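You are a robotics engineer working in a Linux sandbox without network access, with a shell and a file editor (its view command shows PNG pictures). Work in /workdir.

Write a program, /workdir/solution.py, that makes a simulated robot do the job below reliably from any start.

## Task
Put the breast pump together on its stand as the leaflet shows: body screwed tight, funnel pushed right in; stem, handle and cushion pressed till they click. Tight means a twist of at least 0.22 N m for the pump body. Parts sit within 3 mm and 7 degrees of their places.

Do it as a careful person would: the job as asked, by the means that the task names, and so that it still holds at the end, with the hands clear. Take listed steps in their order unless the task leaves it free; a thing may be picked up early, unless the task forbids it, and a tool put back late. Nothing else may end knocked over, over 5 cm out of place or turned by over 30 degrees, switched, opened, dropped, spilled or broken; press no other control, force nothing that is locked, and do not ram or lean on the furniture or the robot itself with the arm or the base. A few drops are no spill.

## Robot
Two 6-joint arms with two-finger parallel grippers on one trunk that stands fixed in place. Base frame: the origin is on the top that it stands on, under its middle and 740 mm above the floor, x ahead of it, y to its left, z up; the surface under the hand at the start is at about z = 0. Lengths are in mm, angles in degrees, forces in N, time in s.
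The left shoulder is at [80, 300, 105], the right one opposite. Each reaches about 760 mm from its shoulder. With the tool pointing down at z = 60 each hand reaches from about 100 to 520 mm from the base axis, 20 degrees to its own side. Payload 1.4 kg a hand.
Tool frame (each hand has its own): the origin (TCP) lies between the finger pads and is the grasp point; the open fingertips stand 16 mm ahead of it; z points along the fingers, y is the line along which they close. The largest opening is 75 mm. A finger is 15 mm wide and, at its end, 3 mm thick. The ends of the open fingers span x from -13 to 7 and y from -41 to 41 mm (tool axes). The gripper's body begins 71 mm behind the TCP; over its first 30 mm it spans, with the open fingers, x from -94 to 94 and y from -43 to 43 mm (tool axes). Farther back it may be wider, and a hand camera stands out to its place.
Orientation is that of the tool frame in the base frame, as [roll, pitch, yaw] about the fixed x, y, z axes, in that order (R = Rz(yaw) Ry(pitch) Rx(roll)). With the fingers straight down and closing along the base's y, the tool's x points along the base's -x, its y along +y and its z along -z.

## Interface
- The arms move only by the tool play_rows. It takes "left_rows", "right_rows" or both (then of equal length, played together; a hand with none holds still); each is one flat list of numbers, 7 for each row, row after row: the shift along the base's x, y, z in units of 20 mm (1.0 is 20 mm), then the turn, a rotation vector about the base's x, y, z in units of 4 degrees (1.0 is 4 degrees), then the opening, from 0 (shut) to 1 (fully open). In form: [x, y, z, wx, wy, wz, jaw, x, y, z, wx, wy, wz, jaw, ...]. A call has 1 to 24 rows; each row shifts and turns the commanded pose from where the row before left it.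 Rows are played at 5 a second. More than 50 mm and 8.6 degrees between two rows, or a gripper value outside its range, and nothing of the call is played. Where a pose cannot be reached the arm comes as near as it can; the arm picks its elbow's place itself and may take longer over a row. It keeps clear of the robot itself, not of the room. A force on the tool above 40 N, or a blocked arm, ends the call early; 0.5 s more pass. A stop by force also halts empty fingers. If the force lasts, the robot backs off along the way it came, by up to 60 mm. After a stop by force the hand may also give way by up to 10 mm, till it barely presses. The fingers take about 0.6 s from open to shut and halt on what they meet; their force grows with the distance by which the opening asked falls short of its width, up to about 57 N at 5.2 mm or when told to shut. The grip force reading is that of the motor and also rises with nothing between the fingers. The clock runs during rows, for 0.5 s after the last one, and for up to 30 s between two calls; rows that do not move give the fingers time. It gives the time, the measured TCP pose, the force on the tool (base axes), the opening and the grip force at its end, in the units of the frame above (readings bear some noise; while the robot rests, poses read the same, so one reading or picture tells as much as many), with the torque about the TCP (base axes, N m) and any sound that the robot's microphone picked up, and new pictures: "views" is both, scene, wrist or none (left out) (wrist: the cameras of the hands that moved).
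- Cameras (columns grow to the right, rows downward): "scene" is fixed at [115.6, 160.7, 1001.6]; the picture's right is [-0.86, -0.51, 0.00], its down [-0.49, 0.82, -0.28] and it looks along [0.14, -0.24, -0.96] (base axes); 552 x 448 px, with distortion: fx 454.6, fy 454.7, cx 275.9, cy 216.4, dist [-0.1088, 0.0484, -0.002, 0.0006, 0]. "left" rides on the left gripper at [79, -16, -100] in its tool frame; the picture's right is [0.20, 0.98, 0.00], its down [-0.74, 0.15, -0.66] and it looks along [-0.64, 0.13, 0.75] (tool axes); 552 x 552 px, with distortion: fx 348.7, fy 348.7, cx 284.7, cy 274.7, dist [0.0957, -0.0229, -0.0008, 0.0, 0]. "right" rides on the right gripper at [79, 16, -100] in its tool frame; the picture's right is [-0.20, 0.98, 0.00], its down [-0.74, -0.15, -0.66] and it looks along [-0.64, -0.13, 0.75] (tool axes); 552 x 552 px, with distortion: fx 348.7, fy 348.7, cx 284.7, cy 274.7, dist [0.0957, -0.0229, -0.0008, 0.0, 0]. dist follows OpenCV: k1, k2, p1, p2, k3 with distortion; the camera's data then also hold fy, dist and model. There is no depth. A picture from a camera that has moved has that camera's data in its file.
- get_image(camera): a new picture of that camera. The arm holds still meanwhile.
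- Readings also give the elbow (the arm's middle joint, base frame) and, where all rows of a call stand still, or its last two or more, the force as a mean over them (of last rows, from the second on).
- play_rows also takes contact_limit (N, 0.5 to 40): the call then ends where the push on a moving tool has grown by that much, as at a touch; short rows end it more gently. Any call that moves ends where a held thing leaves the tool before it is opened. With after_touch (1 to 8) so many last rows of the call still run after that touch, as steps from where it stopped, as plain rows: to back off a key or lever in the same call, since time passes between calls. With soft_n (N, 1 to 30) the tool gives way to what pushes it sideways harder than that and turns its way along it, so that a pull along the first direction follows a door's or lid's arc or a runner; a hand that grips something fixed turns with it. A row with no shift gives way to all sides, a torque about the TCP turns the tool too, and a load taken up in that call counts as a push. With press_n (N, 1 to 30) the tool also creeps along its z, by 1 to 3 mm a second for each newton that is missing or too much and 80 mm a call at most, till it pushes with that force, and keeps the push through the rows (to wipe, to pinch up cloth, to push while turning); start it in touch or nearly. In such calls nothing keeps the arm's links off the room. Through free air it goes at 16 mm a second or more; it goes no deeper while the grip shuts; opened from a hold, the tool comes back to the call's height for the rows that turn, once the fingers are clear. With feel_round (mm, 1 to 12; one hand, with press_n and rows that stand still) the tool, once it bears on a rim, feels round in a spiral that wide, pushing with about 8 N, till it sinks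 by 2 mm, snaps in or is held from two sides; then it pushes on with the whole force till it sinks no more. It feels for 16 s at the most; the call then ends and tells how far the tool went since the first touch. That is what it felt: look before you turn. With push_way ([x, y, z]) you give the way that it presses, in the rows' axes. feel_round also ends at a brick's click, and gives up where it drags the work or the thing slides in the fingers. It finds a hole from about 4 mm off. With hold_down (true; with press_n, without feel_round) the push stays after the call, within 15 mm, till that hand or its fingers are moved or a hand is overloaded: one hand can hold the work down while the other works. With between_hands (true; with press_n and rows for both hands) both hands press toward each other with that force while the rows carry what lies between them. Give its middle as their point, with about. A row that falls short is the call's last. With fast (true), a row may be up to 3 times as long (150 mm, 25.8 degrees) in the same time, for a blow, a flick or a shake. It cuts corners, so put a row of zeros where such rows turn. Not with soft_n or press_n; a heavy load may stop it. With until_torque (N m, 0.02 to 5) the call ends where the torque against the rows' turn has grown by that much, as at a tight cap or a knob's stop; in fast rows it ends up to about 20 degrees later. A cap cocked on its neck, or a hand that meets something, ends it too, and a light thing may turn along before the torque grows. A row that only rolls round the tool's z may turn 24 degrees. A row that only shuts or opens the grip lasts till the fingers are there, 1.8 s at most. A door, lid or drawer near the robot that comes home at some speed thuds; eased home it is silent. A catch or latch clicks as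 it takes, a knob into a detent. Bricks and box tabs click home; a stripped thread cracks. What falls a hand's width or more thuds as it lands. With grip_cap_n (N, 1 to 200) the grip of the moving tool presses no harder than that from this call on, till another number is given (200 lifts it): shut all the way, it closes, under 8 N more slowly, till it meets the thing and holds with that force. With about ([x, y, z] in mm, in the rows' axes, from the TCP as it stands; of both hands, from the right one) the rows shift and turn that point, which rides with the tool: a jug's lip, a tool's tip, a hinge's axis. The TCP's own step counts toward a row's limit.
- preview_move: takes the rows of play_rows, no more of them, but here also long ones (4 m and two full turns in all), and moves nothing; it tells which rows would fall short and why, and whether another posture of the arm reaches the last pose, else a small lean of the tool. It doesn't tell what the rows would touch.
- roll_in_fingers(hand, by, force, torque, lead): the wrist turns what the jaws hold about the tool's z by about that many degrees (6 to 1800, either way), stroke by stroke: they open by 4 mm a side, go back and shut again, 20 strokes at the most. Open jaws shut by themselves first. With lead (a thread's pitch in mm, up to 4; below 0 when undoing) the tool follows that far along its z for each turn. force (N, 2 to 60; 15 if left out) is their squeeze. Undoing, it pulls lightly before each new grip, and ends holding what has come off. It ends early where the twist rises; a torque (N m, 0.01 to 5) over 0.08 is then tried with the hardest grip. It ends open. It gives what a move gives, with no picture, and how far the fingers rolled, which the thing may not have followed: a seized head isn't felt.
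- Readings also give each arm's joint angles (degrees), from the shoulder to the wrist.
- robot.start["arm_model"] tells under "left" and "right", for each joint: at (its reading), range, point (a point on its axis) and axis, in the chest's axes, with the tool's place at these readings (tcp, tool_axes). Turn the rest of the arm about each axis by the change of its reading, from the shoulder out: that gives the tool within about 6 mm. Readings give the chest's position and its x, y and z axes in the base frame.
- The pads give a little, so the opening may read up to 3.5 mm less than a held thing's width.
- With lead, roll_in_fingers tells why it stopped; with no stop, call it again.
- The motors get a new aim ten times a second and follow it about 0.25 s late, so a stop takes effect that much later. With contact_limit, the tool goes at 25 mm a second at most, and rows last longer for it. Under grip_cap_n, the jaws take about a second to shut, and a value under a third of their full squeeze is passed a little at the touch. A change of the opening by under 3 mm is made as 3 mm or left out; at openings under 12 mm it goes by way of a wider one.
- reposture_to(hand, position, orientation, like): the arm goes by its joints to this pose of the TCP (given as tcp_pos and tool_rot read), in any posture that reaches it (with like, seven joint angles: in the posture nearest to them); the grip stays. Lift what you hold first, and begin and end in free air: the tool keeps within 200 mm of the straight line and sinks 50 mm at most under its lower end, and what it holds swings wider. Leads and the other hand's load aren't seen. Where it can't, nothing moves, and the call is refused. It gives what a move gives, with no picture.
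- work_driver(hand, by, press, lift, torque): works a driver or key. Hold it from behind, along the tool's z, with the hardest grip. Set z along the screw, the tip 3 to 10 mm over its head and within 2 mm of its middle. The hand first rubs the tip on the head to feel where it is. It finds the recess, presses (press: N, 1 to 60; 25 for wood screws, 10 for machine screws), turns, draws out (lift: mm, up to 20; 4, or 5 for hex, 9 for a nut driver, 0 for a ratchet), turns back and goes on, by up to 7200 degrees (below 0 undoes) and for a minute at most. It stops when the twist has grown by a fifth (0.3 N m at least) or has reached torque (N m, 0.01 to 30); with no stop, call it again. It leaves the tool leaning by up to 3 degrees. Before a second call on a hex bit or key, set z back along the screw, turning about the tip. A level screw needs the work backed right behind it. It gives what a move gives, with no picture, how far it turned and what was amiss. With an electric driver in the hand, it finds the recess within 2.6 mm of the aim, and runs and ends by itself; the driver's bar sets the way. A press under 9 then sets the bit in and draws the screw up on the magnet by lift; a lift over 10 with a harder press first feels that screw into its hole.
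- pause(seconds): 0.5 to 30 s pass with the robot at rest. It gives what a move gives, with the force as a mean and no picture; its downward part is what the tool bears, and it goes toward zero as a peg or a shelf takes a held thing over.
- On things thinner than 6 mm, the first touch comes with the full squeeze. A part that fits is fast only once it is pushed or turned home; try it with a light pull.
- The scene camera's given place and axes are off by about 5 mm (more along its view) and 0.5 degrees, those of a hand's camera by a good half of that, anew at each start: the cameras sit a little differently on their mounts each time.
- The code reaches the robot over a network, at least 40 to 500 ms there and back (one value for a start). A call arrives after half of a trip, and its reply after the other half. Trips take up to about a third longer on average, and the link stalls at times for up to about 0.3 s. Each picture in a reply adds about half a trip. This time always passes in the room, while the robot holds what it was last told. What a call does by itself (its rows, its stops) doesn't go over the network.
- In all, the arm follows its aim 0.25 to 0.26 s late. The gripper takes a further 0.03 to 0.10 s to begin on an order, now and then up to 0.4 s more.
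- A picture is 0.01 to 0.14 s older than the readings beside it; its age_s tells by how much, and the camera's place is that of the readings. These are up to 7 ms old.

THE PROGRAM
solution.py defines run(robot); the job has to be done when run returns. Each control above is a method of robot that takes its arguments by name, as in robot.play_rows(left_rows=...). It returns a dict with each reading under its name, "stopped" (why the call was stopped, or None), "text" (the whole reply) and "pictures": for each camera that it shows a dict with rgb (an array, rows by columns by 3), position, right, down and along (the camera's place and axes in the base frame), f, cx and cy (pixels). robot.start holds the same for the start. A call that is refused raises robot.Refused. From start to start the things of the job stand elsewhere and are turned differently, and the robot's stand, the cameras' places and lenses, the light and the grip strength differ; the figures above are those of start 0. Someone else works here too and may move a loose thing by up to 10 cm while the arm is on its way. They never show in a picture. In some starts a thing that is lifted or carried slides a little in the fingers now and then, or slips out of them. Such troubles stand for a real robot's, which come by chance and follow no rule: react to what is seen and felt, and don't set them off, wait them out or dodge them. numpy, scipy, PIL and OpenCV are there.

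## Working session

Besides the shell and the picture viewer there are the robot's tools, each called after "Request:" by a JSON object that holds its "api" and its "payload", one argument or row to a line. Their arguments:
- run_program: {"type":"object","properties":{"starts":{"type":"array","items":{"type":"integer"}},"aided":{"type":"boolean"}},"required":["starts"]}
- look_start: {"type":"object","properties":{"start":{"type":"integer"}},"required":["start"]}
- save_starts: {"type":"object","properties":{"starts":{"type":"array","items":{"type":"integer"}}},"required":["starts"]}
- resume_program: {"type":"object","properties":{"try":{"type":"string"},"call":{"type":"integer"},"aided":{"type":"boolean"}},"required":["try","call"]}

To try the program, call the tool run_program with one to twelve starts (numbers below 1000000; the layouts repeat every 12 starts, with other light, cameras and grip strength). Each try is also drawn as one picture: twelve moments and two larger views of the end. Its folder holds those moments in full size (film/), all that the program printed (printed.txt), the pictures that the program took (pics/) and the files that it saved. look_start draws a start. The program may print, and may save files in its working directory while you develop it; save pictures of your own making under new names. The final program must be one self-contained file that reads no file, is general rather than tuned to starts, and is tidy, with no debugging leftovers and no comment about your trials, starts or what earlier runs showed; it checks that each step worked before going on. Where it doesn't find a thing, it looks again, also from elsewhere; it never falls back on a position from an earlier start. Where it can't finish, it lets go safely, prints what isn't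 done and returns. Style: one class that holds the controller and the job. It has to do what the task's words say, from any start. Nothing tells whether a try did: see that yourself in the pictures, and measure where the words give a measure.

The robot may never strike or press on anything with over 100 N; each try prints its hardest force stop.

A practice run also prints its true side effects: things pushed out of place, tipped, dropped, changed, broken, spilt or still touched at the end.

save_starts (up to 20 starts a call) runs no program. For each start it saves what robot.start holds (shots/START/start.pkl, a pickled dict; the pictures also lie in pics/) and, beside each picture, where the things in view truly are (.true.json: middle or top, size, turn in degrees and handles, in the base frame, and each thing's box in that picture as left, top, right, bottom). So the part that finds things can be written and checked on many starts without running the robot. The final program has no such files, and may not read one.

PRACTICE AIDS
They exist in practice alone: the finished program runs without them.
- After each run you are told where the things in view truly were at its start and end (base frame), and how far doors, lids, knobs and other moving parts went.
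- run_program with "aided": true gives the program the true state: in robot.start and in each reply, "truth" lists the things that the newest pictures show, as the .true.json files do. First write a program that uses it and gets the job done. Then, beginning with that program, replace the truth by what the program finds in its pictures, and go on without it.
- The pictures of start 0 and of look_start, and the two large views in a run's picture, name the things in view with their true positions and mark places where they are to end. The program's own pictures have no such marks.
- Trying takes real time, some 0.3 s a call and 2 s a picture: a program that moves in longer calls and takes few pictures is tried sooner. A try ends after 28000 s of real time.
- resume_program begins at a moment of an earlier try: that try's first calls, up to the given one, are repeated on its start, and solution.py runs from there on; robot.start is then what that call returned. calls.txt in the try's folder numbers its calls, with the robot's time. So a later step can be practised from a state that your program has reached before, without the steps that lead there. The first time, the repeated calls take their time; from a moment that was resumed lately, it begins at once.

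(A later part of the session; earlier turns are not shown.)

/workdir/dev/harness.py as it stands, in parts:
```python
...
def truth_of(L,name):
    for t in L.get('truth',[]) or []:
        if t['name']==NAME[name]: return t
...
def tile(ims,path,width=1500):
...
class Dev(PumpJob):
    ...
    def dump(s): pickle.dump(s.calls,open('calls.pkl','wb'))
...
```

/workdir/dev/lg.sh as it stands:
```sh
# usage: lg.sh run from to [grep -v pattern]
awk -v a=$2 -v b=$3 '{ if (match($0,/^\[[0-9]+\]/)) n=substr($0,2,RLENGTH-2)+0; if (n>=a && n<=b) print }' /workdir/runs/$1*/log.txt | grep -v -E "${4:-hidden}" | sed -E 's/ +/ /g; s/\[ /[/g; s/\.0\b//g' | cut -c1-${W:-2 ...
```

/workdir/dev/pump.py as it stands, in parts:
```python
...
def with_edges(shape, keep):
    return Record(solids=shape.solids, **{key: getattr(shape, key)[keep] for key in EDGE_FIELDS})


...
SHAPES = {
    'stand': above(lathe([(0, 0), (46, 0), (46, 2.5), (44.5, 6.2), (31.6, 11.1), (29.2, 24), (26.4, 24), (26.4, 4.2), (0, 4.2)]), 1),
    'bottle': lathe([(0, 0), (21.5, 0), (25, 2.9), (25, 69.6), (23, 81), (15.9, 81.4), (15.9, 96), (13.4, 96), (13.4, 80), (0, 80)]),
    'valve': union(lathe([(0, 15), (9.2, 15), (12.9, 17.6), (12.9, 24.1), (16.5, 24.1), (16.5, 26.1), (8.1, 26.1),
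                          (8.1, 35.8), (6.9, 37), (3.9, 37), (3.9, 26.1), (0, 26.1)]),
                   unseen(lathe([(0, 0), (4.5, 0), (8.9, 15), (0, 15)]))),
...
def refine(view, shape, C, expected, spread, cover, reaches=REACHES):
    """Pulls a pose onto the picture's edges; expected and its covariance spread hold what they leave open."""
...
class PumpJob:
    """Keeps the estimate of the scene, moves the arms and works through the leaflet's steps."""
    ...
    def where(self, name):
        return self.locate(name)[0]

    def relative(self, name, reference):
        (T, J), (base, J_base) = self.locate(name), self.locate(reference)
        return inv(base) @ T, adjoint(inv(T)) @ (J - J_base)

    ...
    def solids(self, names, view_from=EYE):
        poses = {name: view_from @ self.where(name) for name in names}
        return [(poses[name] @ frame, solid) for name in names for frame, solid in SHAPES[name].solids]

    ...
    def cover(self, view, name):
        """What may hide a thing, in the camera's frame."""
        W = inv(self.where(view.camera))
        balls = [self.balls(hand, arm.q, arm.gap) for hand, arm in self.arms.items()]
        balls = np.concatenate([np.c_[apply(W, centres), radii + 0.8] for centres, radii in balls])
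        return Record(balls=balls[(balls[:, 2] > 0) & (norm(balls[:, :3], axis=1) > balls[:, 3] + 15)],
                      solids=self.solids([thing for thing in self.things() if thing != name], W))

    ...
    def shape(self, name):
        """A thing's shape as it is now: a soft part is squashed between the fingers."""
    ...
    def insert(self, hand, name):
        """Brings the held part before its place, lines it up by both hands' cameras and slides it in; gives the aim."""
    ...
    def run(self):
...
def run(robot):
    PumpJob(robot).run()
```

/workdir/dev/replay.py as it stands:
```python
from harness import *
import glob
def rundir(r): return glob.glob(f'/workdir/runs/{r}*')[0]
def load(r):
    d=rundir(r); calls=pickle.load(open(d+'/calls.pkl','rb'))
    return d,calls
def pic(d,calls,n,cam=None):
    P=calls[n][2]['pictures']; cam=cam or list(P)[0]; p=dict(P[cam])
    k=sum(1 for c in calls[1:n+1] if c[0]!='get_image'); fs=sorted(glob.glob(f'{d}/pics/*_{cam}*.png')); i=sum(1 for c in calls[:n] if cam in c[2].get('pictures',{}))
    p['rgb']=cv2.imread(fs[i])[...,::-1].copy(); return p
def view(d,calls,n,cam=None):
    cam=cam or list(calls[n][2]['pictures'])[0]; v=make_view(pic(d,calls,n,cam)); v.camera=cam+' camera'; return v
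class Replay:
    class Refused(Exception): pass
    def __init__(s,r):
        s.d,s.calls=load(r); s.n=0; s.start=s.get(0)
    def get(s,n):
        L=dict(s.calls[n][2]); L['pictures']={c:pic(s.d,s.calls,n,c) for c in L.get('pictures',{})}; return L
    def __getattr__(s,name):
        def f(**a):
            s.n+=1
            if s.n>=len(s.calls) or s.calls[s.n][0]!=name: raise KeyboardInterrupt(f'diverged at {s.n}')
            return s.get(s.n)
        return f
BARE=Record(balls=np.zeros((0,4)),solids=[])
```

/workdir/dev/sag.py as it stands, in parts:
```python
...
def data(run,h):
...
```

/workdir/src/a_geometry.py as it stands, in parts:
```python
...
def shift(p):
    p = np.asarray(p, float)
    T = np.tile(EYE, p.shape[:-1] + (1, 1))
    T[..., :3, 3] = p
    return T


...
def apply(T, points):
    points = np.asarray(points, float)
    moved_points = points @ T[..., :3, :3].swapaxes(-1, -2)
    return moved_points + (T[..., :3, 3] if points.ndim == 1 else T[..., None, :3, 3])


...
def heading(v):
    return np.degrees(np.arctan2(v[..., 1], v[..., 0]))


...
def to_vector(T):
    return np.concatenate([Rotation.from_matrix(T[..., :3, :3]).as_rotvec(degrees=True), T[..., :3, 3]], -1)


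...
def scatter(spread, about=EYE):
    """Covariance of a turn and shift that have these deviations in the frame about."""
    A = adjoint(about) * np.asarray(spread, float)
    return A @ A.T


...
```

```bash
cd /workdir; W=150 sh dev/lg.sh 058_start88 80 165 'hidden|find'
```

```text
[80] left body q0.68 s1.00 sur2 [0.5 0.4 -0.1 -0.5 2. 1.1] d204 r-0 e[-1.9 -1.4 -1.3] t0
[80] GRASP body left cost 0.5 lean 35 
[82] left body q0.69 s0.86 sur1 [0.2 0.1 -0.4 -0.6 0.6 0.4] d188 r0.2 e[-0.7 -1.2 -0.8] t0
[84] left body q0.64 s0.90 sur0 [0.1 0. -0.2 -0.1 -0.4 -0.1] d159 r-0.1 e[-0.7 -1.4 -0.6] t0
[89] gap 48.5
[91] left body q0.68 s0.96 sur0 [-0.3 0.2 -0. -0.5 -0.3 0.2] d156 r0.1 e[-0.8 -0.7 -0.5] t0
[93] left body q0.60 s0.96 sur0 [-0.1 0. 0. -0.1 -0. -0.1] d156 r0.2 e[0.8 -1.1 -1.2] t0
[95] left valve q0.77 s0.74 sur2 [-0.7 0.1 -0. 0.3 0.5 -1.3] d232 r1.5 e[-1. -1.5 -0.8] t0
[95] left body q0.63 s0.96 sur0 [-0.1 -0. 0.2 -0.1 0. -0.1] d156 r0.2 e[1.9 -1.2 0.3] t0
[98] right bottle q0.49 s0.62 sur3 [-1. 0.2 0.2 -0.2 -1.2 0.2] d214 r0.1 e[-2. -1. -0.2] t0
[98] right valve q0.70 s0.59 sur0 [-0. -0.4 0. -0.1 0. -0. ] d213 r0.2 e[-0.9 -1.6 -0.9] t0
[98] right body q0.53 s0.87 sur4 [-0.3 -0.2 1.2 1.8 0.4 0.1] d232 r-1.4 e[0.9 -1.8 -0.9] t0
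[101] left body q0.58 s0.96 sur0 [0. 0. -0.1 -0.3 0.3 -0.3] d156 r0.5 e[0.9 -1.6 -1. ] t0
[102] right bottle q0.48 s0.61 sur2 [-0.8 0.1 0.2 -0.3 -0.6 0.1] d214 r0.1 e[-1.7 -1.1 -0.3] t0
[102] right valve q0.65 s0.38 sur0 [-0.2 -0. -0. 0.1 0.1 0.1] d213 r0.1 e[-0.6 -1.7 -1. ] t0
[102] right body q0.57 s0.81 sur3 [-0.3 -0.1 0.9 0.9 0.2 -0.3] d228 r-0.9 e[0.9 -1.6 0. ] t0
[105] left body q0.58 s0.96 sur2 [0. 0. 0.6 -0.4 0.4 -0.3] d156 r0.6 e[-0.1 -1.1 -0.6] t0
[106] right bottle q0.59 s0.56 sur21 [1.3 -2.3 -0.1 -0.1 -0.3 2.2] d214 r2.4 e[-1.5 -2.1 -0.3] t0
[106] right body q0.55 s0.80 sur4 [-0.4 -0. 1. 0.9 0.4 -0.6] d225 r-1.2 e[-0.1 -1. -0.9] t0
[106] in body 6 [7.3 5.1 2.9] F [1.4 -0.4 3.1] gap 48.5
[109] left body q0.63 s0.86 sur1 [0.2 0.1 0.4 -0.9 0.4 -0. ] d179 r0.5 e[0. -1. -1.] t0
[109] PLACE body [True] [6.9 5.5 2.8] true [308, 156, 142] z[95, 189] t0 y-160 err [0.3 -0.7 -0.6] t1 y-160
[111] left body q0.63 s1.00 sur0 [-0.1 0. 0.1 0. -0.5 -0.2] d204 r-0 e[0.3 -0.7 -0.6] t0
[111] PLACE body [True, True] [6.7 5.2 2.9] true [308, 156, 142] z[95, 189] t0 y-160 err [0.1 -0.3 -0.9] t1 y-160
[113] right body q0.56 s1.00 sur0 [-0.7 0.6 -0.8 1.7 0.1 1.1] d237 r-2.2 e[0.1 -0.3 -0.9] t0
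[113] PLACE body [True, True, True] [8.3 6. 3.7] true [308, 156, 142] z[95, 189] t0 y-160 err [-1.4 -1.2 0.2] t0.8 y-160
[113] TROUBLE the body is not home [('mount', 1920)]
[116] scene stand q0.76 s0.76 sur0 [0.1 -0.1 -0. -0.1 0.2 -0. ] d1058 r0 e[-2.3 -1.1 -0. ] t0
[116] scene grey tray q0.77 s0.76 sur1 [0.4 -0.3 -0.1 -1. 0.9 -0.8] d1229 r1.6 e[-2.2 -1.7 -0.8] t0
[117] PLACE body [None] [8.3 6. 3.7] true [308, 156, 142] z[95, 189] t0 y-160 err [-1.4 -1.2 0.2] t0.8 y-160
[119] left body q0.64 s1.00 sur0 [0.7 -0.5 0.8 -1.6 0.7 -0.9] d205 r1.6 e[-1.4 -1.2 0.2] t0
[119] PLACE body [None, True] [6.7 5.5 2.9] true [308, 156, 142] z[95, 189] t0 y-160 err [0.1 -0.4 -0.6] t0.9 y-160
[121] right body q0.56 s1.00 sur0 [-0.6 0.3 -0.7 1.7 -0. 0.6] d237 r-1.8 e[0.1 -0.4 -0.6] t0
[121] PLACE body [None, True, True] [8.1 5.9 3.5] true [308, 156, 142] z[95, 189] t0 y-160 err [-1.3 -1.1 -0. ] t0.8 y-160
[124] left body q0.65 s1.00 sur0 [0.6 -0.4 0.6 -1.5 -0. -0.8] d205 r1.2 e[-1.3 -1.1 -0. ] t0
[124] GRASP body left cost 0.5 lean 35 
[126] left body q0.62 s0.87 sur3 [0.1 0.1 0.1 -0.5 1.9 -0.4] d188 r1.3 e[-0.1 0.2 -0.5] t0
[129] left body q0.57 s1.00 sur1 [-0. -0.1 -0.4 -0.9 0.4 -0.8] d158 r1.3 e[0. -0.4 -0.4] t0
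[132] gap 48.5
[134] left body q0.61 s0.95 sur0 [0.1 0. -1.2 -0.1 0.2 -0.3] d157 r0.4 e[0.6 -1.9 -0.7] t0
[136] left body q0.59 s0.95 sur0 [0. 0. 0.1 -0.1 0.1 -0.1] d157 r0.2 e[0.5 -1.9 -0.5] t3
[138] left valve q0.02 s0.88 sur0 [-0. -0.1 0. -0.2 -0.1 -0.1] d233 r-0 
[138] left valve q0.02 s0.88 sur0 [-0. -0.1 0. -0.1 -0.1 -0.1] d233 r0 
[138] left valve q0.29 s1.00 sur73 [-8.2 1.8 -2.5 12.3 75.4 -6. ] d233 r64.7 
[138] left body q0.62 s0.95 sur0 [0. -0. 0.1 -0.1 0.1 -0.1] d157 r0.1 e[1. -1.1 -0.3] t3
[141] right bottle q0.26 s0.64 sur45 [0.7 -0. -0.2 4.5 -1.8 5.1] d217 r-3.1 e[1.6 -5.6 -21.1] t3
[141] right bottle q0.22 s0.59 sur12 [3.3 -1.8 0.3 3.1 -2.8 0.1] d217 r2.5 e[1.6 -5.6 -21.1] t3
[141] right bottle q0.35 s0.51 sur1 [0.9 -0.2 -0.9 -2.3 -9.3 -0.3] d217 r8.1 e[1.6 -5.6 -21.1] t3
[141] right valve q0.25 s0.70 sur0 [-0.1 0.2 -0. 0.1 0.1 -0.3] d211 r-0 
[141] right valve q0.33 s0.64 sur19 [-0.5 -1.4 0.1 -0.5 -0.1 5.8] d211 r0.7 
[141] right valve q0.37 s0.76 sur92 [-2.7 -6.4 1.3 13.8 19.9 14.5] d211 r2.3 
[141] right body q0.52 s0.88 sur4 [-0.3 0.1 0.6 2.3 -0.2 0.4] d221 r-1.5 e[1.4 -1.5 -1.2] t3
[147] left body q0.57 s0.96 sur7 [-0.9 -0.8 0.3 0.7 -0.9 -0.3] d156 r0.2 e[0.6 -0.6 -0.7] t3
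[148] right bottle q0.45 s0.66 sur34 [0.9 -1.5 -0. 0.6 -1.6 4.1] d217 r1.1 e[-1.4 -1.6 -12.1] t3
[148] right bottle q0.40 s0.51 sur2 [1.5 -1.9 -0.1 0.7 -1.3 -0.2] d217 r2.5 e[-1.4 -1.6 -12.1] t3
[148] right bottle q0.44 s0.52 sur0 [0. -0.6 0.6 -2.5 -4.7 0.2] d217 r5.1 e[-1.4 -1.6 -12.1] t3
[148] right valve q0.75 s0.32 sur1 [-0.3 -0.5 -0. 0. 0.2 0.4] d213 r0.3 
[148] right body q0.51 s0.86 sur9 [-1.4 -0.2 -0.1 1.8 0.2 -0.4] d219 r-2.2 e[0.9 0.2 -2.2] t3
[153] left body q0.61 s0.96 sur4 [-0.5 -0.5 0.2 0.8 -0.8 0.1] d157 r-0.4 e[0.9 0.4 -2.6] t4
[154] right bottle q0.53 s0.57 sur7 [1.8 -1.3 -0.4 -1.1 -2.2 0.2] d218 r4.1 e[-0.3 -1.2 -3.5] t4
[154] right body q0.53 s0.86 sur6 [-0.8 -0.1 0. 1.7 0.5 -0.2] d221 r-1.9 e[1. 0.5 -2.6] t4
[154] in body 6 [4.5 6.8 1.7] F [1.1 -1.9 1.5] gap 48.5
[157] left body q0.64 s0.89 sur42 [-2.2 3.3 -0.2 6.6 3.3 -3.5] d190 r-0.4 e[5.8 8.5 0.4] t0
[157] left body q0.64 s0.89 sur7 [-2.2 3.2 -0.2 6.7 3.2 -3.5] d190 r-0.4 e[5.8 8.5 0.4] t0
[157] PLACE body [True] [13.9 3.1 5.5] true [306, 158, 142] z[95, 189] t0 y-156 err [-0.7 -0.1 -1.7] t0.6 y-156
[159] left body q0.63 s0.97 sur0 [-0.2 -0.1 -0.4 0.3 0.1 -0.3] d204 r0.2 e[-0.7 -0.1 -1.7] t0
[159] PLACE body [True, True] [14.3 2.8 5.6] true [306, 158, 142] z[95, 189] t0 y-156 err [-0.8 -0.5 -2. ] t0.7 y-156
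[161] right body q0.55 s0.96 sur0 [-0.5 0.4 -1.5 -1.3 0.6 0.7] d198 r-0.6 e[-0.8 -0.5 -2. ] t0
[161] PLACE body [True, True, True] [14.3 3.4 6. ] true [306, 158, 142] z[95, 189] t0 y-156 err [0.5 -1.1 -1.3] t0.7 y-157
[161] TROUBLE the body is not home [('mount', 1920)]
[164] scene stand q0.73 s0.75 sur1 [0.1 -0.2 -0. -0.8 0.8 -0.2] d1058 r0.1 e[-1.3 -1.2 0.1] t0
[164] scene grey tray q0.77 s0.76 sur1 [0.3 -0.5 -0.1 -1.2 0.8 -0.9] d1228 r1.7 e[-2.3 -1.3 -0.8] t0
[165] PLACE body [None] [14.3 3.4 6. ] true [306, 158, 142] z[95, 189] t0 y-156 err [0.5 -1.1 -1.3] t0.7 y-157
```

```bash
cd /workdir; cat dev/fits.py; cat > /tmp/m.py <<'X'
import sys; sys.path.insert(0,'/workdir/dev')
from harness import *
ims=[]
for f in sys.argv[1:]:
    im=cv2.imread('/workdir/runs/'+f)[...,::-1]; ims.append(cv2.resize(im,None,fx=1.4,fy=1.4))
tile(ims,'/workdir/pics/m.png')
X
python3 /tmp/m.py 058_start80/fits/061_bottle.png 058_start80/fits/066_bottle.png 058_start80/fits/065_bottle.png 058_start80/fits/078_bottle.png 058_start88/fits/102_bottle.png 058_start88/fits/106_bottle.png 058_start81/fits/058_valve.png 058_start81/fits/059_valve.png; W=150 sh dev/lg.sh 058_start81 44 60 'hidden|find'; W=150 sh dev/lg.sh 058_start91 84 101 'hidden|find'
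```

```text
import sys,glob,cv2; sys.path.insert(0,'/workdir/dev')
from harness import tile
run=glob.glob(f'/workdir/runs/{sys.argv[1]}*')[0]; lo,hi=int(sys.argv[2]),int(sys.argv[3]); names=sys.argv[4:]
fs=[f for f in sorted(glob.glob(run+'/fits/*.png')) if lo<=int(f.split('/')[-1].split('_')[0])<=hi and (not names or any(n in f.split('/')[-1] for n in names))]
tile([cv2.imread(f)[...,::-1] for f in fs[:24]],'/workdir/pics/m.png',1500); print(len(fs))
[47] gap 12.2
[49] right valve q0.28 s0.76 sur0 [0.3 -1. -1.9 1.4 0.4 0.5] d144 r-1.1 e[2.1 4.7 4.4] t3
[49] right valve q0.29 s0.77 sur0 [0.3 -1.5 -3.6 2.9 0.5 1.8] d144 r-2.9 e[2.1 4.7 4.4] t3
[51] right stand q0.71 s0.60 sur5 [1.2 0.5 0.3 -1.1 -1.9 1.4] d249 r-2.1 e[-1.1 3.2 0.6] t0
[51] right bottle q0.75 s0.81 sur3 [-1.1 -0.3 0.5 -0.9 0.2 -1.2] d205 r1.6 e[-1.2 2.7 0.7] t0
[51] right valve q0.37 s0.77 sur0 [1.3 -3.4 -2. 2. 0.8 -0.7] d144 r0 e[3.6 4.2 -0.8] t22
[51] right valve q0.38 s0.76 sur3 [-3.8 2.3 -6.3 -2.6 -4. 5.3] d144 r-2.3 e[3.6 4.2 -0.8] t22
[54] left bottle q0.74 s0.61 sur4 [0. 1.4 0.8 -1.6 1.1 -1.3] d218 r1.3 e[-0.2 2.2 0.3] t0
[54] left valve q0.38 s0.86 sur2 [1.9 -15. -0.2 9.5 1.2 -0. ] d217 r-0 e[4.1 3.7 -0.3] t22
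[54] left valve q0.29 s0.87 sur0 [0.1 -3.5 -1.1 1.8 -0.3 -1.7] d217 r-0.7 e[4.1 3.7 -0.3] t22
[58] right stand q0.73 s0.62 sur3 [0.7 -0.1 0.1 -0.9 0.3 0.4] d241 r-0.6 e[-0.4 2.4 0.3] t0
[58] right bottle q0.73 s0.78 sur2 [-0.1 -0.1 0.1 -0.7 -0.3 -1.5] d198 r1.7 e[-0. 2.1 0.2] t0
[58] right valve q0.38 s0.78 sur0 [1.5 -2.3 -0.2 0.8 0.8 -1.2] d144 r0.9 e[3.6 4.5 -1.3] t22
[58] right valve q0.38 s0.78 sur0 [1.8 -2.3 -0.4 0.6 0.9 -1.5] d144 r1.2 e[3.6 4.5 -1.3] t22
[59] left bottle q0.74 s0.61 sur2 [0.2 0.6 0.7 -0.8 1. -0.2] d218 r0.9 e[-0. 2.1 0.1] t0
[59] left valve q0.32 s0.98 sur5 [3.5 -19. -1.2 18.1 3.1 -5.2] d219 r0.1 e[3.6 4.5 -1.3] t22
[59] left valve q0.28 s0.86 sur0 [1.6 -6.3 -0.2 3.8 1.1 -2.3] d219 r-0 e[3.6 4.5 -1.3] t22
[59] TROUBLE the valve does not show in the fingers [('mount', 1913), ('put_in', 1872), ('insert', 1605)]
[84] left body q0.58 s0.95 sur1 [-0. 0.1 -0.6 -0.5 0.3 -0.3] d154 r0.6 e[1. -0.4 -0.7] t0
[85] right bottle q0.51 s0.58 sur1 [-0.1 -0. 0.6 -1.2 -0.5 -0.1] d216 r1.3 e[-0.5 0.3 0. ] t0
[85] right valve q0.73 s0.37 sur0 [-0.2 0.1 0. 0.2 -0. 0.1] d215 r0 e[0.3 -0.4 -0.7] t0
[85] right body q0.62 s0.80 sur2 [0.5 -0.6 0.6 0.6 0.7 -0.1] d230 r-0.2 e[1. -0.4 -0.7] t0
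[88] left body q0.58 s0.95 sur1 [-0. 0.1 -0.4 -0.4 0.2 -0.2] d154 r0.5 e[0.6 0.1 -0. ] t0
[89] right bottle q0.61 s0.57 sur25 [0.8 -2.8 -0.2 0.1 -0. 2.5] d216 r2.3 e[-0.4 -0.6 0. ] t0
[89] right body q0.57 s0.79 sur2 [0.1 0.3 0.6 0.3 0.7 -0.8] d227 r-1 e[0.7 0.1 -0.4] t0
[89] in body 6 [7.8 5. 3. ] F [0.9 0.5 0.3] gap 48.6
[92] left body q0.62 s0.88 sur1 [-0.1 0.2 0.5 -1. 0.1 -0.5] d177 r0.9 e[0.8 0.2 -0.6] t0
[92] PLACE body [True] [7.4 5. 3.1] true [275, 187, 142] z[95, 189] t0 y-160 err [1.1 0.5 -0.6] t0.6 y-160
[94] left body q0.67 s1.00 sur0 [-0. 0.1 -0.1 0.7 -0.1 -0.1] d200 r-0.4 e[1.1 0.5 -0.6] t0
[94] PLACE body [True, True] [7.9 4.9 3.2] true [275, 187, 142] z[95, 189] t0 y-160 err [0.4 0.3 -0.7] t0.5 y-160
[96] right body q0.62 s1.00 sur0 [0. -0.9 -0.1 -1.3 0.7 0.4] d238 r1 e[0.4 0.3 -0.7] t0
[96] PLACE body [True, True, True] [7.1 5.4 2.5] true [275, 187, 142] z[95, 189] t0 y-160 err [2.4 0.1 -0.5] t1.4 y-160
[96] TROUBLE the body is not home [('mount', 1920)]
[99] scene stand q0.75 s0.75 sur0 [0.2 -0.2 -0. -0.5 -0.6 0.4] d1115 r-0.9 e[-0.8 0.2 0.2] t0
[99] scene grey tray q0.74 s0.66 sur2 [0.2 -0.7 -0.1 -1.8 0.7 -2.3] d1262 r2.9 e[0. 0.6 0. ] t0
[100] PLACE body [None] [7.1 5.4 2.5] true [275, 187, 142] z[95, 189] t0 y-160 err [2.4 0.1 -0.5] t1.4 y-160
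```

View /workdir/pics/m.png

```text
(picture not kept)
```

```bash
cd /workdir; cat src/d_pictures.py
```

```text
# ---------------------------------------------------------------- pictures

REACHES = (5, 3.5, 2.5, 1.8, 1.5)
GOOD_FIT, SURE_FIT = 0.4, 0.48


def make_view(picture):
    image = cv2.GaussianBlur(np.asarray(picture['rgb'], np.float32), (0, 0), 0.7)
    grey = image.mean(2)
    channels = np.dstack([grey, 1.2 * (image[..., 0] - image[..., 1]), 1.2 * (image[..., 2] - grey)])
    glare = cv2.erode((np.min(picture['rgb'], 2) > 240).astype(np.float32), np.ones((5, 5), np.uint8))
    return Record(image=image, size=np.array(grey.shape[::-1]), glare=glare,
                  gx=cv2.Scharr(channels, -1, 1, 0) / 32, gy=cv2.Scharr(channels, -1, 0, 1) / 32,
                  focal=np.array([picture['f'], picture.get('fy', picture['f'])]),
                  centre=np.array([picture['cx'], picture['cy']]), lens=np.array(picture.get('dist', np.zeros(5)), float))


def project(view, points):
    x = np.clip(points[..., :2] / np.maximum(points[..., 2:], 1.0), -1.3, 1.3)
    r2 = (x * x).sum(-1, keepdims=True)
    k1, k2, p1, p2, k3 = view.lens
    x = x * (1 + r2 * (k1 + r2 * (k2 + r2 * k3))) + 2 * x[..., :1] * x[..., 1:] * (p1, p2) + (r2 + 2 * x * x) * (p2, p1)
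    return x * view.focal + view.centre


def rays(view, pixels):
    K = np.r_[np.c_[np.diag(view.focal), view.centre], [UP]]
    x = cv2.undistortPoints(np.asarray(pixels, float).reshape(-1, 1, 2), K, view.lens).reshape(-1, 2)
    return np.c_[x, np.ones(len(x))]


def in_picture(view, points):
    pixels = project(view, points)
    return (pixels > 3).all(-1) & (pixels < view.size - 4).all(-1) & (points[..., 2] > 15)


def sample(image, pixels):
    flat = np.asarray(pixels, np.float32).reshape(-1, 2)
    grid = np.r_[flat, np.zeros((256 - len(flat) % 256, 2), np.float32)].reshape(-1, 256, 2)
    values = cv2.remap(image, grid, None, cv2.INTER_LINEAR)
    return values.reshape((-1,) + image.shape[2:])[:len(flat)].reshape(pixels.shape[:-1] + image.shape[2:])


def outline(view, shape, C, cover, step=2.5):
    """Points on the edges that show of a shape at the pose C in the camera's frame."""
    eye = inv(C)[:3, 3]
    to_eye = eye - (shape.a + shape.b) / 2
    front1, front2 = (shape.n1 * to_eye).sum(1) > 0, (shape.n2 * to_eye).sum(1) > 0
    edges = np.flatnonzero((front1 != front2) | (shape.sharp & front1))
    span = project(view, apply(C, shape.b[edges])) - project(view, apply(C, shape.a[edges]))
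    length = norm(span, axis=1)
    count = np.clip(np.round(length / step), 1, 60).astype(int)
    k = np.repeat(np.arange(len(edges)), count)
    e, share = edges[k], (np.arange(len(k)) - (np.cumsum(count) - count)[k] + 0.5) / count[k]
    local = shape.a[e] + (shape.b[e] - shape.a[e]) * share[:, None]
    lifted = local + 0.35 * unit(shape.n1[e] + shape.n2[e])
    points, free = apply(C, local), ~hidden(shape.solids, eye, lifted)
    pixels = project(view, points)
    tangent = unit(project(view, apply(C, local + 0.1 * unit(shape.b[e] - shape.a[e]))) - pixels)
    weight = np.minimum(length / count, 2 * step)[k] / step * np.where(front1 != front2, 1.0, 0.5)[e]
    keep = np.flatnonzero(free & in_picture(view, points))
    keep = keep[~hidden_by_balls(cover.balls, np.zeros(3), points[keep]).any(1)]
    keep = keep[~hidden(cover.solids, np.zeros(3), apply(C, lifted[keep]))]
    return Record(local=local[keep], points=points[keep], pixels=pixels[keep], normal=tangent[keep, ::-1] * (1, -1),
                  weight=weight[keep], shown=weight[keep].sum() / max(weight[free].sum(), 1e-6))


def edge_strength(gx, gy, nx, ny):
    return np.maximum(norm(gx * nx + gy * ny, axis=-1) - 0.8 * norm(gx * ny - gy * nx, axis=-1), 0)


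def nearest_edges(view, line, reach):
    """Offset along each normal to the likeliest edge in the picture, and how clear that edge is."""
    offsets = np.arange(-np.ceil(reach) - 1, np.ceil(reach) + 1.1, 0.5)
    n = line.normal[:, None]
    pixels = line.pixels[:, None] + offsets[:, None] * n
    g = edge_strength(sample(view.gx, pixels), sample(view.gy, pixels), n[..., :1], n[..., 1:])
    inner = g[:, 1:-1]
    merit = ((inner >= g[:, :-2]) & (inner > g[:, 2:])) * inner / (inner + 6) * np.exp(-(offsets[1:-1] / reach) ** 2)
    k = merit.argmax(1)
    i = np.arange(len(k))
    left, peak, right = g[i, np.maximum(k - 1, 0)], g[i, k + 1], g[i, np.minimum(k + 3, len(offsets) - 1)]
    fine = np.clip(0.5 * (left - right) / np.minimum(left - 2 * peak + right, -1e-6), -0.5, 0.5)
    return offsets[k + 1] + fine, (merit[i, k] > 0) * peak ** 2 / (peak ** 2 + 9)


def edge_motion(view, line, C):
    """How far each outline point moves along its normal with a turn and shift of the shape."""
    rates = (project(view, line.points[:, None] + 0.1 * np.eye(3)) - line.pixels[:, None]) / 0.1
    g = (rates * line.normal[:, None]).sum(2) @ C[:3, :3]
    return np.c_[np.radians(np.cross(line.local, g)), g]


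def refine(view, shape, C, expected, spread, cover, reaches=REACHES):
    """Pulls a pose onto the picture's edges; expected and its covariance spread hold what they leave open."""
    firmness = np.linalg.inv(spread + 1e-4 * np.eye(6))
    for reach in reaches:
        line = outline(view, shape, C, cover)
        if len(line.weight) < 12:
            return Record(pose=C, quality=0.0, shown=0.0)
        offsets, clear = nearest_edges(view, line, reach)
        J = edge_motion(view, line, C)
        x, pull = np.zeros(6), firmness @ to_vector(inv(C) @ expected)
        for _ in range(4):
            w = 0.25 * line.weight * clear / (1 + ((offsets - J @ x) / (0.35 * reach)) ** 2) ** 2
            information = J.T @ (J * w[:, None])
            x = np.linalg.solve(information + firmness, J.T @ (w * offsets) + pull)
        C = C @ to_pose(x)
    legible = max(line.weight @ (1 - sample(view.glare, line.pixels)), 0.65 * line.weight.sum())
    quality = line.weight @ (clear * np.exp(-((offsets - J @ x) ** 2))) / legible
    return Record(pose=C, information=information, quality=quality, shown=line.shown)


def edge_maps(view):
    """For eight directions, how near each pixel is to an edge across that direction."""
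    if not hasattr(view, 'maps'):
        angles = np.arange(8, dtype=np.float32) * np.pi / 8
        strengths = [edge_strength(view.gx, view.gy, np.cos(a), np.sin(a)) for a in angles]
        view.maps = [np.pad(cv2.GaussianBlur(cv2.dilate(g / (g + 5), np.ones((3, 3), np.uint8)), (0, 0), 1.0),
                            300, constant_values=0.15) for g in strengths]
    return view.maps


def slide(view, shape, C, span, cover, depths=(0.94, 1.0, 1.06), keep=3):
    """Scores and poses at which the outline, shifted by up to span pixels, meets edges best."""
    line = outline(view, shape, C, cover, step=4)
    if len(line.weight) < 8:
        return []
    span, maps, found = int(min(span, 200)), edge_maps(view), []
    middle = line.points.mean(0)
    anchor = project(view, middle)
    bins = np.round(heading(line.normal) / 22.5).astype(int) % 8
    for depth in depths:
        score = np.zeros((2 * span + 1, 2 * span + 1), np.float32)
        corners = np.round(anchor + (line.pixels - anchor) / depth).astype(int) + 300 - span
        for (x, y), k, w in zip(corners, bins, (line.weight / line.weight.sum()).astype(np.float32)):
            score += w * maps[k][y:y + 2 * span + 1, x:x + 2 * span + 1]
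        ys, xs = np.nonzero(score == cv2.dilate(score, np.ones((7, 7), np.uint8)))
        found += [(score[ys[i], xs[i]], xs[i] - span, ys[i] - span, depth) for i in np.argsort(-score[ys, xs])[:keep]]
    return [(score, shift(rays(view, anchor + (dx, dy))[0] * middle[2] * depth - middle) @ C)
            for score, dx, dy, depth in sorted(found, reverse=True)[:keep]]


def softened(information, noise):
    """The information that is left when this noise is added to a measurement."""
    return np.linalg.solve(np.eye(6) + information @ noise, information)


def silhouette(view, shape, C, points):
    """Pixels spread over and round a shape, and which of them it covers."""
    corners = project(view, apply(C, points))
    low, high = corners.min(0), corners.max(0)
    pixels = np.linspace(-0.25, 1.25, 24)[np.indices((24, 24)).reshape(2, -1).T] * (high - low) + low
    pixels = pixels[((pixels > 0) & (pixels < view.size - 1)).all(1)]
    return pixels, hidden([(C @ frame, solid) for frame, solid in shape.solids], np.zeros(3), 3000 * rays(view, pixels))


def tints_and_shades(colours):
    """Red and blue against green, and the brightness, as logarithms."""
    level = np.log(colours + 10)
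    return np.concatenate([level[..., ::2] - level[..., 1:2], level[..., 1:2]], -1)


def table_colour(view, points):
    """The colour of the table, which is the greenest light thing at most of these points."""
    found = tints_and_shades(sample(view.image, project(view, points)))
    found = found[found[:, 2] > np.percentile(found[:, 2], 90) - 0.8]
    return np.median(found[found[:, :2].sum(1) <= np.percentile(found[:, :2].sum(1), 40)], 0)


def white_balance(view, table):
    """Gives the view its tints (0 for white) and shades, by the colour that the table has in its camera."""
    colours = tints_and_shades(view.image) - np.float32(table)
    view.tint, view.shade, view.likeness = colours[..., :2] + TABLE_TINT, colours[..., 2], {}


def likeness(view, name):
    """How much each pixel has the colour of a thing."""
    if name not in view.likeness:
        if name in TINTS:
            red, blue = unit(np.array(TINTS[name]))
            along, across = view.tint @ (red, blue), view.tint @ (-blue, red)
            match = np.clip(4 * along / norm(TINTS[name]) - 1, 0, 1) * np.exp(-(across / (0.04 + 0.3 * np.abs(along))) ** 2)
        else:
            match = np.clip((view.tint.sum(2) + 0.095) / 0.04, 0, 1) * np.clip((0.2 - norm(view.tint, axis=2)) / 0.05, 0, 1)
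        view.likeness[name] = (match * np.clip((view.shade + 1.8) / 0.4, 0, 1)).astype(np.float32)
    return view.likeness[name]


def coloured_spots(view, name, W, places, radius):
    """Those of the places, spaced apart, round which the picture has a thing's colour; W leads into the camera's frame."""
    places = places[in_picture(view, apply(W, places))]
    points = apply(W, places)
    ring = rz(np.arange(0, 360, 45))[:, :2, 0]
    pixels = project(view, points)[:, None] + np.r_[0.4 * ring, ring, 2.6 * ring] * radius * view.focal[0] / points[:, None, 2:]
    free = sample(view.bare, pixels)
    match = sample(likeness(view, name), pixels) * free
    inside = match[:, :16].sum(1) / np.maximum(free[:, :16].sum(1), 9)
    score, spots = np.where(inside > 0.4, inside - 0.4 * match[:, 16:].mean(1), 0), []
    while len(spots) < (10 if name in TINTS or name in TRAYS else 30) and score.max(initial=0) > 0:
        spots.append(places[score.argmax()])
        score[norm(places - spots[-1], axis=1) < radius + 10] = 0
    return spots
```

```bash
cd /workdir; cat dev/rr.py; cat src/b_shapes.py; ls dev
```

```text
from job import *
from replay import Replay, load
def resume(run,ck,cls=Job):
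    """A job that replays the resumed run from its checkpoint."""
    os.makedirs('/tmp/rpx',exist_ok=True); os.chdir('/tmp/rpx')
    R=Replay.__new__(Replay); R.d,R.calls=load(run); R.n=0; R.start=dict(R.calls[0][2])
    return cls(R,'/workdir/runs/'+ck)
# ---------------------------------------------------------------- shapes
# A shape is a set of edges (ends a and b, normals n1 and n2 of the faces beside them) and of solids.

FIELD_PAD, FIELD_SCALE = 70, 4


def lathe(profile, n=60):
    """The shape of a closed, anticlockwise (radius, height) profile turned about z."""
    p = np.array(profile, float)
    following = np.roll(p, -1, 0)
    face = (p[:, 0] > 0) | (following[:, 0] > 0)
    normal = unit((following - p)[:, ::-1] * (1, -1))
    before = np.roll(normal, 1, 0)
    t, half = np.arange(n) * 2 * np.pi / n, np.pi / n

    def ring(rows, a):
        return np.stack([rows[:, :1] * np.cos(a), rows[:, :1] * np.sin(a), rows[:, 1:] + 0 * a], -1).reshape(-1, 3)

    corner, wall = p[:, 0] > 0, face & (np.abs(normal[:, 0]) > 0.02)
    mask = np.zeros(((p.max(0)[::-1] + (2 * FIELD_PAD, FIELD_PAD)) * FIELD_SCALE).astype(int), np.uint8)
    cv2.fillPoly(mask, [np.round((p + (0, FIELD_PAD)) * FIELD_SCALE).astype(np.int32)], 1)
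    field = (cv2.distanceTransform(1 - mask, cv2.DIST_L2, 0) - cv2.distanceTransform(mask, cv2.DIST_L2, 0)) / FIELD_SCALE
    a = np.r_[ring(p[corner], t - half), ring(p[wall], t)]
    return Record(a=a, b=np.r_[ring(p[corner], t + half), ring(following[wall], t)],
                  n1=np.r_[ring(before[corner], t), ring(normal[wall], t - half)],
                  n2=np.r_[ring(normal[corner], t), ring(normal[wall], t + half)],
                  sharp=np.r_[np.repeat((normal * before).sum(1)[corner] < 0.85, n), np.zeros(wall.sum() * n, bool)],
                  solids=[(EYE, Record(walls=np.c_[p, following][face], field=field, low=a.min(0), high=a.max(0)))])


def hull(points):
    points = np.array(points, float)
    mesh, rows = ConvexHull(points), {}
    for f, (corners, neighbours) in enumerate(zip(mesh.simplices, mesh.neighbors)):
        for k, g in enumerate(neighbours):
            n1, n2 = mesh.equations[f, :3], mesh.equations[g, :3]
            if g > f and n1 @ n2 < 0.9999:
                i, j = sorted((corners[k - 1], corners[k - 2]))
                rows[i, j] = points[i], points[j], n1, n2
    a, b, n1, n2 = np.array([rows[key] for key in sorted(rows)]).transpose(1, 0, 2)
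    solid = Record(planes=np.unique(mesh.equations.round(6), axis=0), low=points.min(0), high=points.max(0))
    return Record(a=a, b=b, n1=n1, n2=n2, sharp=(n1 * n2).sum(1) < 0.85, solids=[(EYE, solid)])


def prism(section, half_width):
    return hull([(x, s * half_width, z) for x, z in section for s in (-1, 1)])


def box(x0, x1, half_width, z0, z1):
    return prism([(x0, z0), (x1, z0), (x1, z1), (x0, z1)], half_width)


def bar(start, end, thickness, half_width):
    start, end = np.array(start, float), np.array(end, float)
    side = unit(end - start)[::-1] * (-1, 1) * thickness / 2
    return prism([start - side, end - side, end + side, start + side], half_width)


def moved(shape, T):
    back = np.linalg.inv(T[:3, :3])
    return Record(a=apply(T, shape.a), b=apply(T, shape.b), n1=unit(shape.n1 @ back), n2=unit(shape.n2 @ back), sharp=shape.sharp,
                  solids=[(T @ frame, solid) for frame, solid in shape.solids])


EDGE_FIELDS = ('a', 'b', 'n1', 'n2', 'sharp')


def union(*shapes):
    edges = {key: np.concatenate([getattr(s, key) for s in shapes]) for key in EDGE_FIELDS}
    return Record(solids=[solid for s in shapes for solid in s.solids], **edges)


def with_edges(shape, keep):
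    return Record(solids=shape.solids, **{key: getattr(shape, key)[keep] for key in EDGE_FIELDS})


def unseen(shape):
    """A shape that takes up room but has no edges to look for."""
    return with_edges(shape, slice(0))


def jaws(gap):
    sections = [[(x, gap / 2 + pad_flare(z) + y, z) for x in (front, back) for y in (0, thick)] for z, front, back, thick in FINGER]
    finger = union(*[hull(a + b) for a, b in zip(sections, sections[1:])])
    finger.sharp[:] = False
    finger = with_edges(finger, (finger.a[:, 2] != finger.b[:, 2]) | (finger.a[:, 2] > 15))
    return union(finger, moved(finger, np.diag([1.0, -1, 1, 1])))


def skin(shape, pitch=7.0):
    """Points spread over the edges of a shape."""
    points = np.concatenate([shape.a + (shape.b - shape.a) * s for s in np.linspace(0, 1, 9)])
    return points[np.unique(np.round(points / pitch), axis=0, return_index=True)[1]]


def distance(solids, points):
    """Signed distance from each point to the nearest solid, up to FIELD_PAD."""
    best = np.full(len(points), float(FIELD_PAD))
    for frame, solid in solids:
        centre, size = apply(frame, (solid.low + solid.high) / 2), np.abs(frame[:3, :3]) @ (solid.high - solid.low) / 2
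        near = np.arange(len(points))
        for k in (1, 0, 2):
            near = near[np.abs(points[near, k] - centre[k]) < size[k] + FIELD_PAD - 1]
        p = apply(inv(frame), points[near])
        if hasattr(solid, 'planes'):
            d = (p @ solid.planes[:, :3].T + solid.planes[:, 3]).max(1)
        else:
            rows, columns = solid.field.shape
            d = solid.field[np.clip((p[:, 2] + FIELD_PAD) * FIELD_SCALE + 0.5, 0, rows - 1).astype(int),
                            np.minimum(np.hypot(p[:, 0], p[:, 1]) * FIELD_SCALE + 0.5, columns - 1).astype(int)]
        best[near] = np.minimum(best[near], d)
    return best


def hidden_by_balls(balls, eye, points):
    way = points - eye
    length, to = norm(way, axis=1), balls[:, :3] - eye
    along = np.clip(way @ to.T / length[:, None], 0, length[:, None])
    return ((to * to).sum(1) - 2 * along * (way @ to.T) / length[:, None] + along ** 2 < balls[:, 3] ** 2)


def hidden(solids, eye, points):
    """Which points lie behind a solid as seen from the eye."""
    covered = np.zeros(len(points), bool)
    if not solids:
        return covered
    bounds = np.array([np.r_[apply(frame, (s.low + s.high) / 2), norm(s.high - s.low) / 2] for frame, s in solids])
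    for (frame, solid), near in zip(solids, hidden_by_balls(bounds, eye, points).T):
        near = np.flatnonzero(near & ~covered)
        if not len(near):
            continue
        back = np.linalg.inv(frame[:3, :3])
        o, d = back @ (eye - frame[:3, 3]), (points[near] - eye) @ back.T
        with np.errstate(all='ignore'):
            if hasattr(solid, 'planes'):
                rate = d @ solid.planes[:, :3].T
                t = -(solid.planes[:, :3] @ o + solid.planes[:, 3]) / rate
                covered[near] = np.where(rate < 0, t, 0).max(1) < np.where(rate >= 0, t, 1).min(1).clip(max=1)
                continue
            r0, z0, r1, z1 = solid.walls.T
            dr, dz = r1 - r0, z1 - z0
            u, v = r0 * dz + dr * (o[2] - z0), dr * d[:, 2:]
            a = dz * dz * (d[:, :2] ** 2).sum(1)[:, None] - v * v
            b = dz * dz * (d[:, :2] @ o[:2])[:, None] - u * v
            root = np.sqrt(np.where(dz == 0, 0, b * b - a * (dz * dz * (o[:2] @ o[:2]) - u * u)))
            for t in ((-b - root) / a, (-b + root) / a):
                r, z = np.hypot(o[0] + t * d[:, :1], o[1] + t * d[:, 1:2]) - r0, o[2] + t * d[:, 2:] - z0
                s = (r * dr + z * dz) / (dr * dr + dz * dz)
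                on_wall = (s >= 0) & (s <= 1) & (np.abs(r * dz - z * dr) < 0.05 * np.hypot(dr, dz))
                covered[near] |= (on_wall & (t > 0) & (t < 1)).any(1)
    return covered


__pycache__
aims.py
base.py
build.sh
calls.py
cl.py
col.py
crop.py
crop2.py
ed.py
exp.py
fake.py
fits.py
fric.py
full.py
gather.py
harness.py
hv.py
job.py
k1.py
k2.py
kin.py
leaf.py
lg.sh
m1.py
m2.py
m3.py
m4.py
m5.py
m6.py
m7.py
mont.py
mp.py
obs.pkl
param.py
plot.py
pump.py
refit.py
replay.py
res.sh
rr.py
s1.py
s2.py
sag.py
shapefit.py
shapes.py
slid.py
src_old1
stiff.py
strokes.py
sum.sh
t1.py
tr.py
v1.py
vis.py
x1.py
```

```bash
cd /workdir; cat > dev/fitset.py <<'X'
# replays runs and stores the inputs of every first fit
from job import *
from replay import Replay
class G(Job):
    def say(s,*a): pass
    def ck(s,*a): pass
    def fit(s,view,name):
        C,J=s.relative(name,view.camera); f=PumpJob.fit(s,view,name)
        if f and view.camera!='scene camera' and not any(d['n']==s.n and d['name']==name for d in s.data[-6:]):
            s.data.append(dict(n=s.n,name=name,C=C,spread=J@s.cov@J.T,cover=s.cover(view,name),cam=s.where(view.camera),camera=view.camera,truth=truth_of(s.last,name),parent=s.nodes[name].parent,seated=list(s.seated),shape=s.shape(name) if s.shape(name) is not SHAPES[name] else None,q=f.quality,sur=f.surprise,pose=f.pose))
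        return f
    def search(s,v): PumpJob.search(s,v)
for r in sys.argv[1:]:
    os.makedirs('/tmp/fs'+r,exist_ok=True); os.chdir('/tmp/fs'+r)
    R=Replay(r); s=G(R); s.data=[]
    try: s.run()
    except KeyboardInterrupt as e: print(r,e)
    for d in s.data:
        d['cover'].solids=[(T,next((n,i) for n in SHAPES for i,(_,x) in enumerate(SHAPES[n].solids) if x is so)) for T,so in d['cover'].solids]
        if d['shape']: d['shape']=d['shape'].solids[0][0]
    pickle.dump(s.data,open(f'/workdir/dev/fs_{r}.pkl','wb')); print(r,len(s.data),s.n)
X
cd dev; (python3 fitset.py 058_start80 058_start81 058_start82 058_start83 058_start84 058_start85 & python3 fitset.py 058_start86 058_start87 058_start88 058_start89 058_start90 058_start91; wait) 2>&1 | grep -v trouble
```

```text
Still running in the background as job /tmp/bash_jobs.1000/df798e29d8dc (pid 14975).
```

```bash
cat /tmp/bash_jobs.1000/df798e29d8dc/stdout; cd /workdir; cat > dev/fe.py <<'X'
from replay import *
def sets(names,cond=lambda d:True,runs=None):
    for f in sorted(glob.glob('/workdir/dev/fs_*.pkl')):
        r=f.split('fs_')[1][:-4]
        if runs and not any(x in r for x in runs): continue
        dd,calls=load(r)
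        for d in pickle.load(open(f,'rb')):
            if d['name'] in names and cond(d):
                d['run']=r; d['view']=view(dd,calls,d['n']); d['cover'].solids=[(T,SHAPES[n].solids[i][1]) for T,(n,i) in d['cover'].solids]
                yield d
X
cat > /tmp/b1.py <<'X'
import sys; sys.path.insert(0,'/workdir/dev')
from fe import *
S=SHAPES['bottle']; z=np.maximum(S.a[:,2],S.b[:,2]); zl=np.minimum(S.a[:,2],S.b[:,2]); ring=z==zl
V={'old':S,'noring':with_edges(S,~(ring&(z>80.5)&(z<82))),'noinner':with_edges(S,~(ring&(z>81.2)&(z<82)))}
res={k:[] for k in V}; meta=[]
for d in sets(['bottle'],lambda d:'bottle' in d['seated'] and d['truth'] and d['truth']['tilt']<.6):
    W=d['cam']@d['C']; U=shift(W[:3,3])@rz(heading(W[:3,0])); C=inv(d['cam'])@U
    eye=inv(U)@d['cam']; elev=np.degrees(np.arctan2(eye[2,3]-81,norm(eye[:2,3])))
    meta.append((elev,len(d['seated'])))
    for k,sh in V.items():
        f=refine(d['view'],sh,C,C,4*(d['spread']+scatter((1,1,0,.4,.4,0)))+scatter((1.5,1.5,1.5,1,1,1)),d['cover'])
        x=to_vector(inv(C)@f.pose); res[k].append((f.quality,norm(x[:2]),norm(apply(inv(C)@f.pose,90*UP)[:2]),f.shown))
meta=np.array(meta)
for lo,hi in ((-30,12),(12,35),(35,90)):
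  for a,b in ((1,1),(2,2),(3,9)):
    m=(meta[:,0]>=lo)&(meta[:,0]<hi)&(meta[:,1]>=a)&(meta[:,1]<=b)
    if m.sum():
      for k in V:
        r=np.array(res[k])[m]; print(lo,hi,'seated',a,m.sum(),k.ljust(8),'q',np.percentile(r[:,0],[5,50])*100,'tilt',np.percentile(r[:,1],[50,90,100]),'top',np.percentile(r[:,2],[50,90,100]),'shown',np.percentile(r[:,3],[5,50])*100)
X
python3 /tmp/b1.py
```

```text
058_start80 234 618
058_start81 214 545
058_start82 202 542
058_start83 206 605
058_start84 198 515
058_start85 200 499
058_start86 201 551
058_start87 197 495
058_start88 264 650
058_start89 199 486
058_start90 215 532
058_start91 202 509
-30 12 seated 1 42 old      q [43.1 56.2] tilt [0.7 1.6 3. ] top [1.9 3.5 6.6] shown [60.8 65.3]
-30 12 seated 1 42 noring   q [44.7 60.1] tilt [0.9 1.6 2. ] top [2.2 4.1 5.1] shown [56.4 61.7]
-30 12 seated 1 42 noinner  q [44.2 58.3] tilt [0.8 1.4 2.2] top [2.2 3.7 5.7] shown [59.3 64. ]
-30 12 seated 2 31 old      q [48.1 54.8] tilt [1.1 1.6 1.8] top [1.9 3.6 3.8] shown [49.  53.5]
-30 12 seated 2 31 noring   q [43.1 55.8] tilt [1.  1.6 2.2] top [2.5 3.9 4.7] shown [41.6 47.8]
-30 12 seated 2 31 noinner  q [45.6 54.2] tilt [1.2 1.8 2.4] top [2.1 4.  4.5] shown [47.  51.7]
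-30 12 seated 3 6 old      q [28.7 59.2] tilt [1.  2.  2.4] top [2.2 3.1 3.2] shown [51.5 51.8]
-30 12 seated 3 6 noring   q [27.3 56.5] tilt [1.  2.3 3.1] top [1.8 3.3 3.9] shown [44.8 45. ]
-30 12 seated 3 6 noinner  q [28.7 59.2] tilt [1.  2.  2.4] top [2.2 3.1 3.2] shown [51.5 51.8]
12 35 seated 3 10 old      q [41.5 65. ] tilt [0.9 1.2 1.8] top [1.6 1.9 2.2] shown [31.3 37. ]
12 35 seated 3 10 noring   q [27.2 59.6] tilt [0.5 0.6 0.7] top [0.8 1.2 1.6] shown [27.7 33.8]
12 35 seated 3 10 noinner  q [41.5 65.1] tilt [0.9 1.2 1.8] top [1.6 1.9 2.2] shown [32.9 39.2]
35 90 seated 1 53 old      q [63.6 74.6] tilt [0.7 1.1 1.4] top [1.4 2.  2.6] shown [48.1 76. ]
35 90 seated 1 53 noring   q [45.1 70.9] tilt [0.7 1.  1.2] top [1.3 1.7 2. ] shown [35.4 69.7]
35 90 seated 1 53 noinner  q [44.8 74.4] tilt [0.7 1.  1.4] top [1.4 2.  2.4] shown [45.6 74.6]
35 90 seated 2 1 old      q [72. 72.] tilt [0.5 0.5 0.5] top [0.8 0.8 0.8] shown [30.2 30.2]
35 90 seated 2 1 noring   q [74.7 74.7] tilt [0.6 0.6 0.6] top [0.8 0.8 0.8] shown [23. 23.]
35 90 seated 2 1 noinner  q [76.8 76.8] tilt [0.5 0.5 0.5] top [0.8 0.8 0.8] shown [30.2 30.2]
35 90 seated 3 31 old      q [40.8 73.1] tilt [0.6 0.8 1.2] top [1.2 1.9 2. ] shown [34.1 35.2]
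35 90 seated 3 31 noring   q [40.5 70.9] tilt [0.4 1.1 1.3] top [1.1 1.8 3.3] shown [29.9 31.6]
35 90 seated 3 31 noinner  q [40.8 73.1] tilt [0.6 0.8 1.2] top [1.2 1.9 2. ] shown [36.4 37.4]
```

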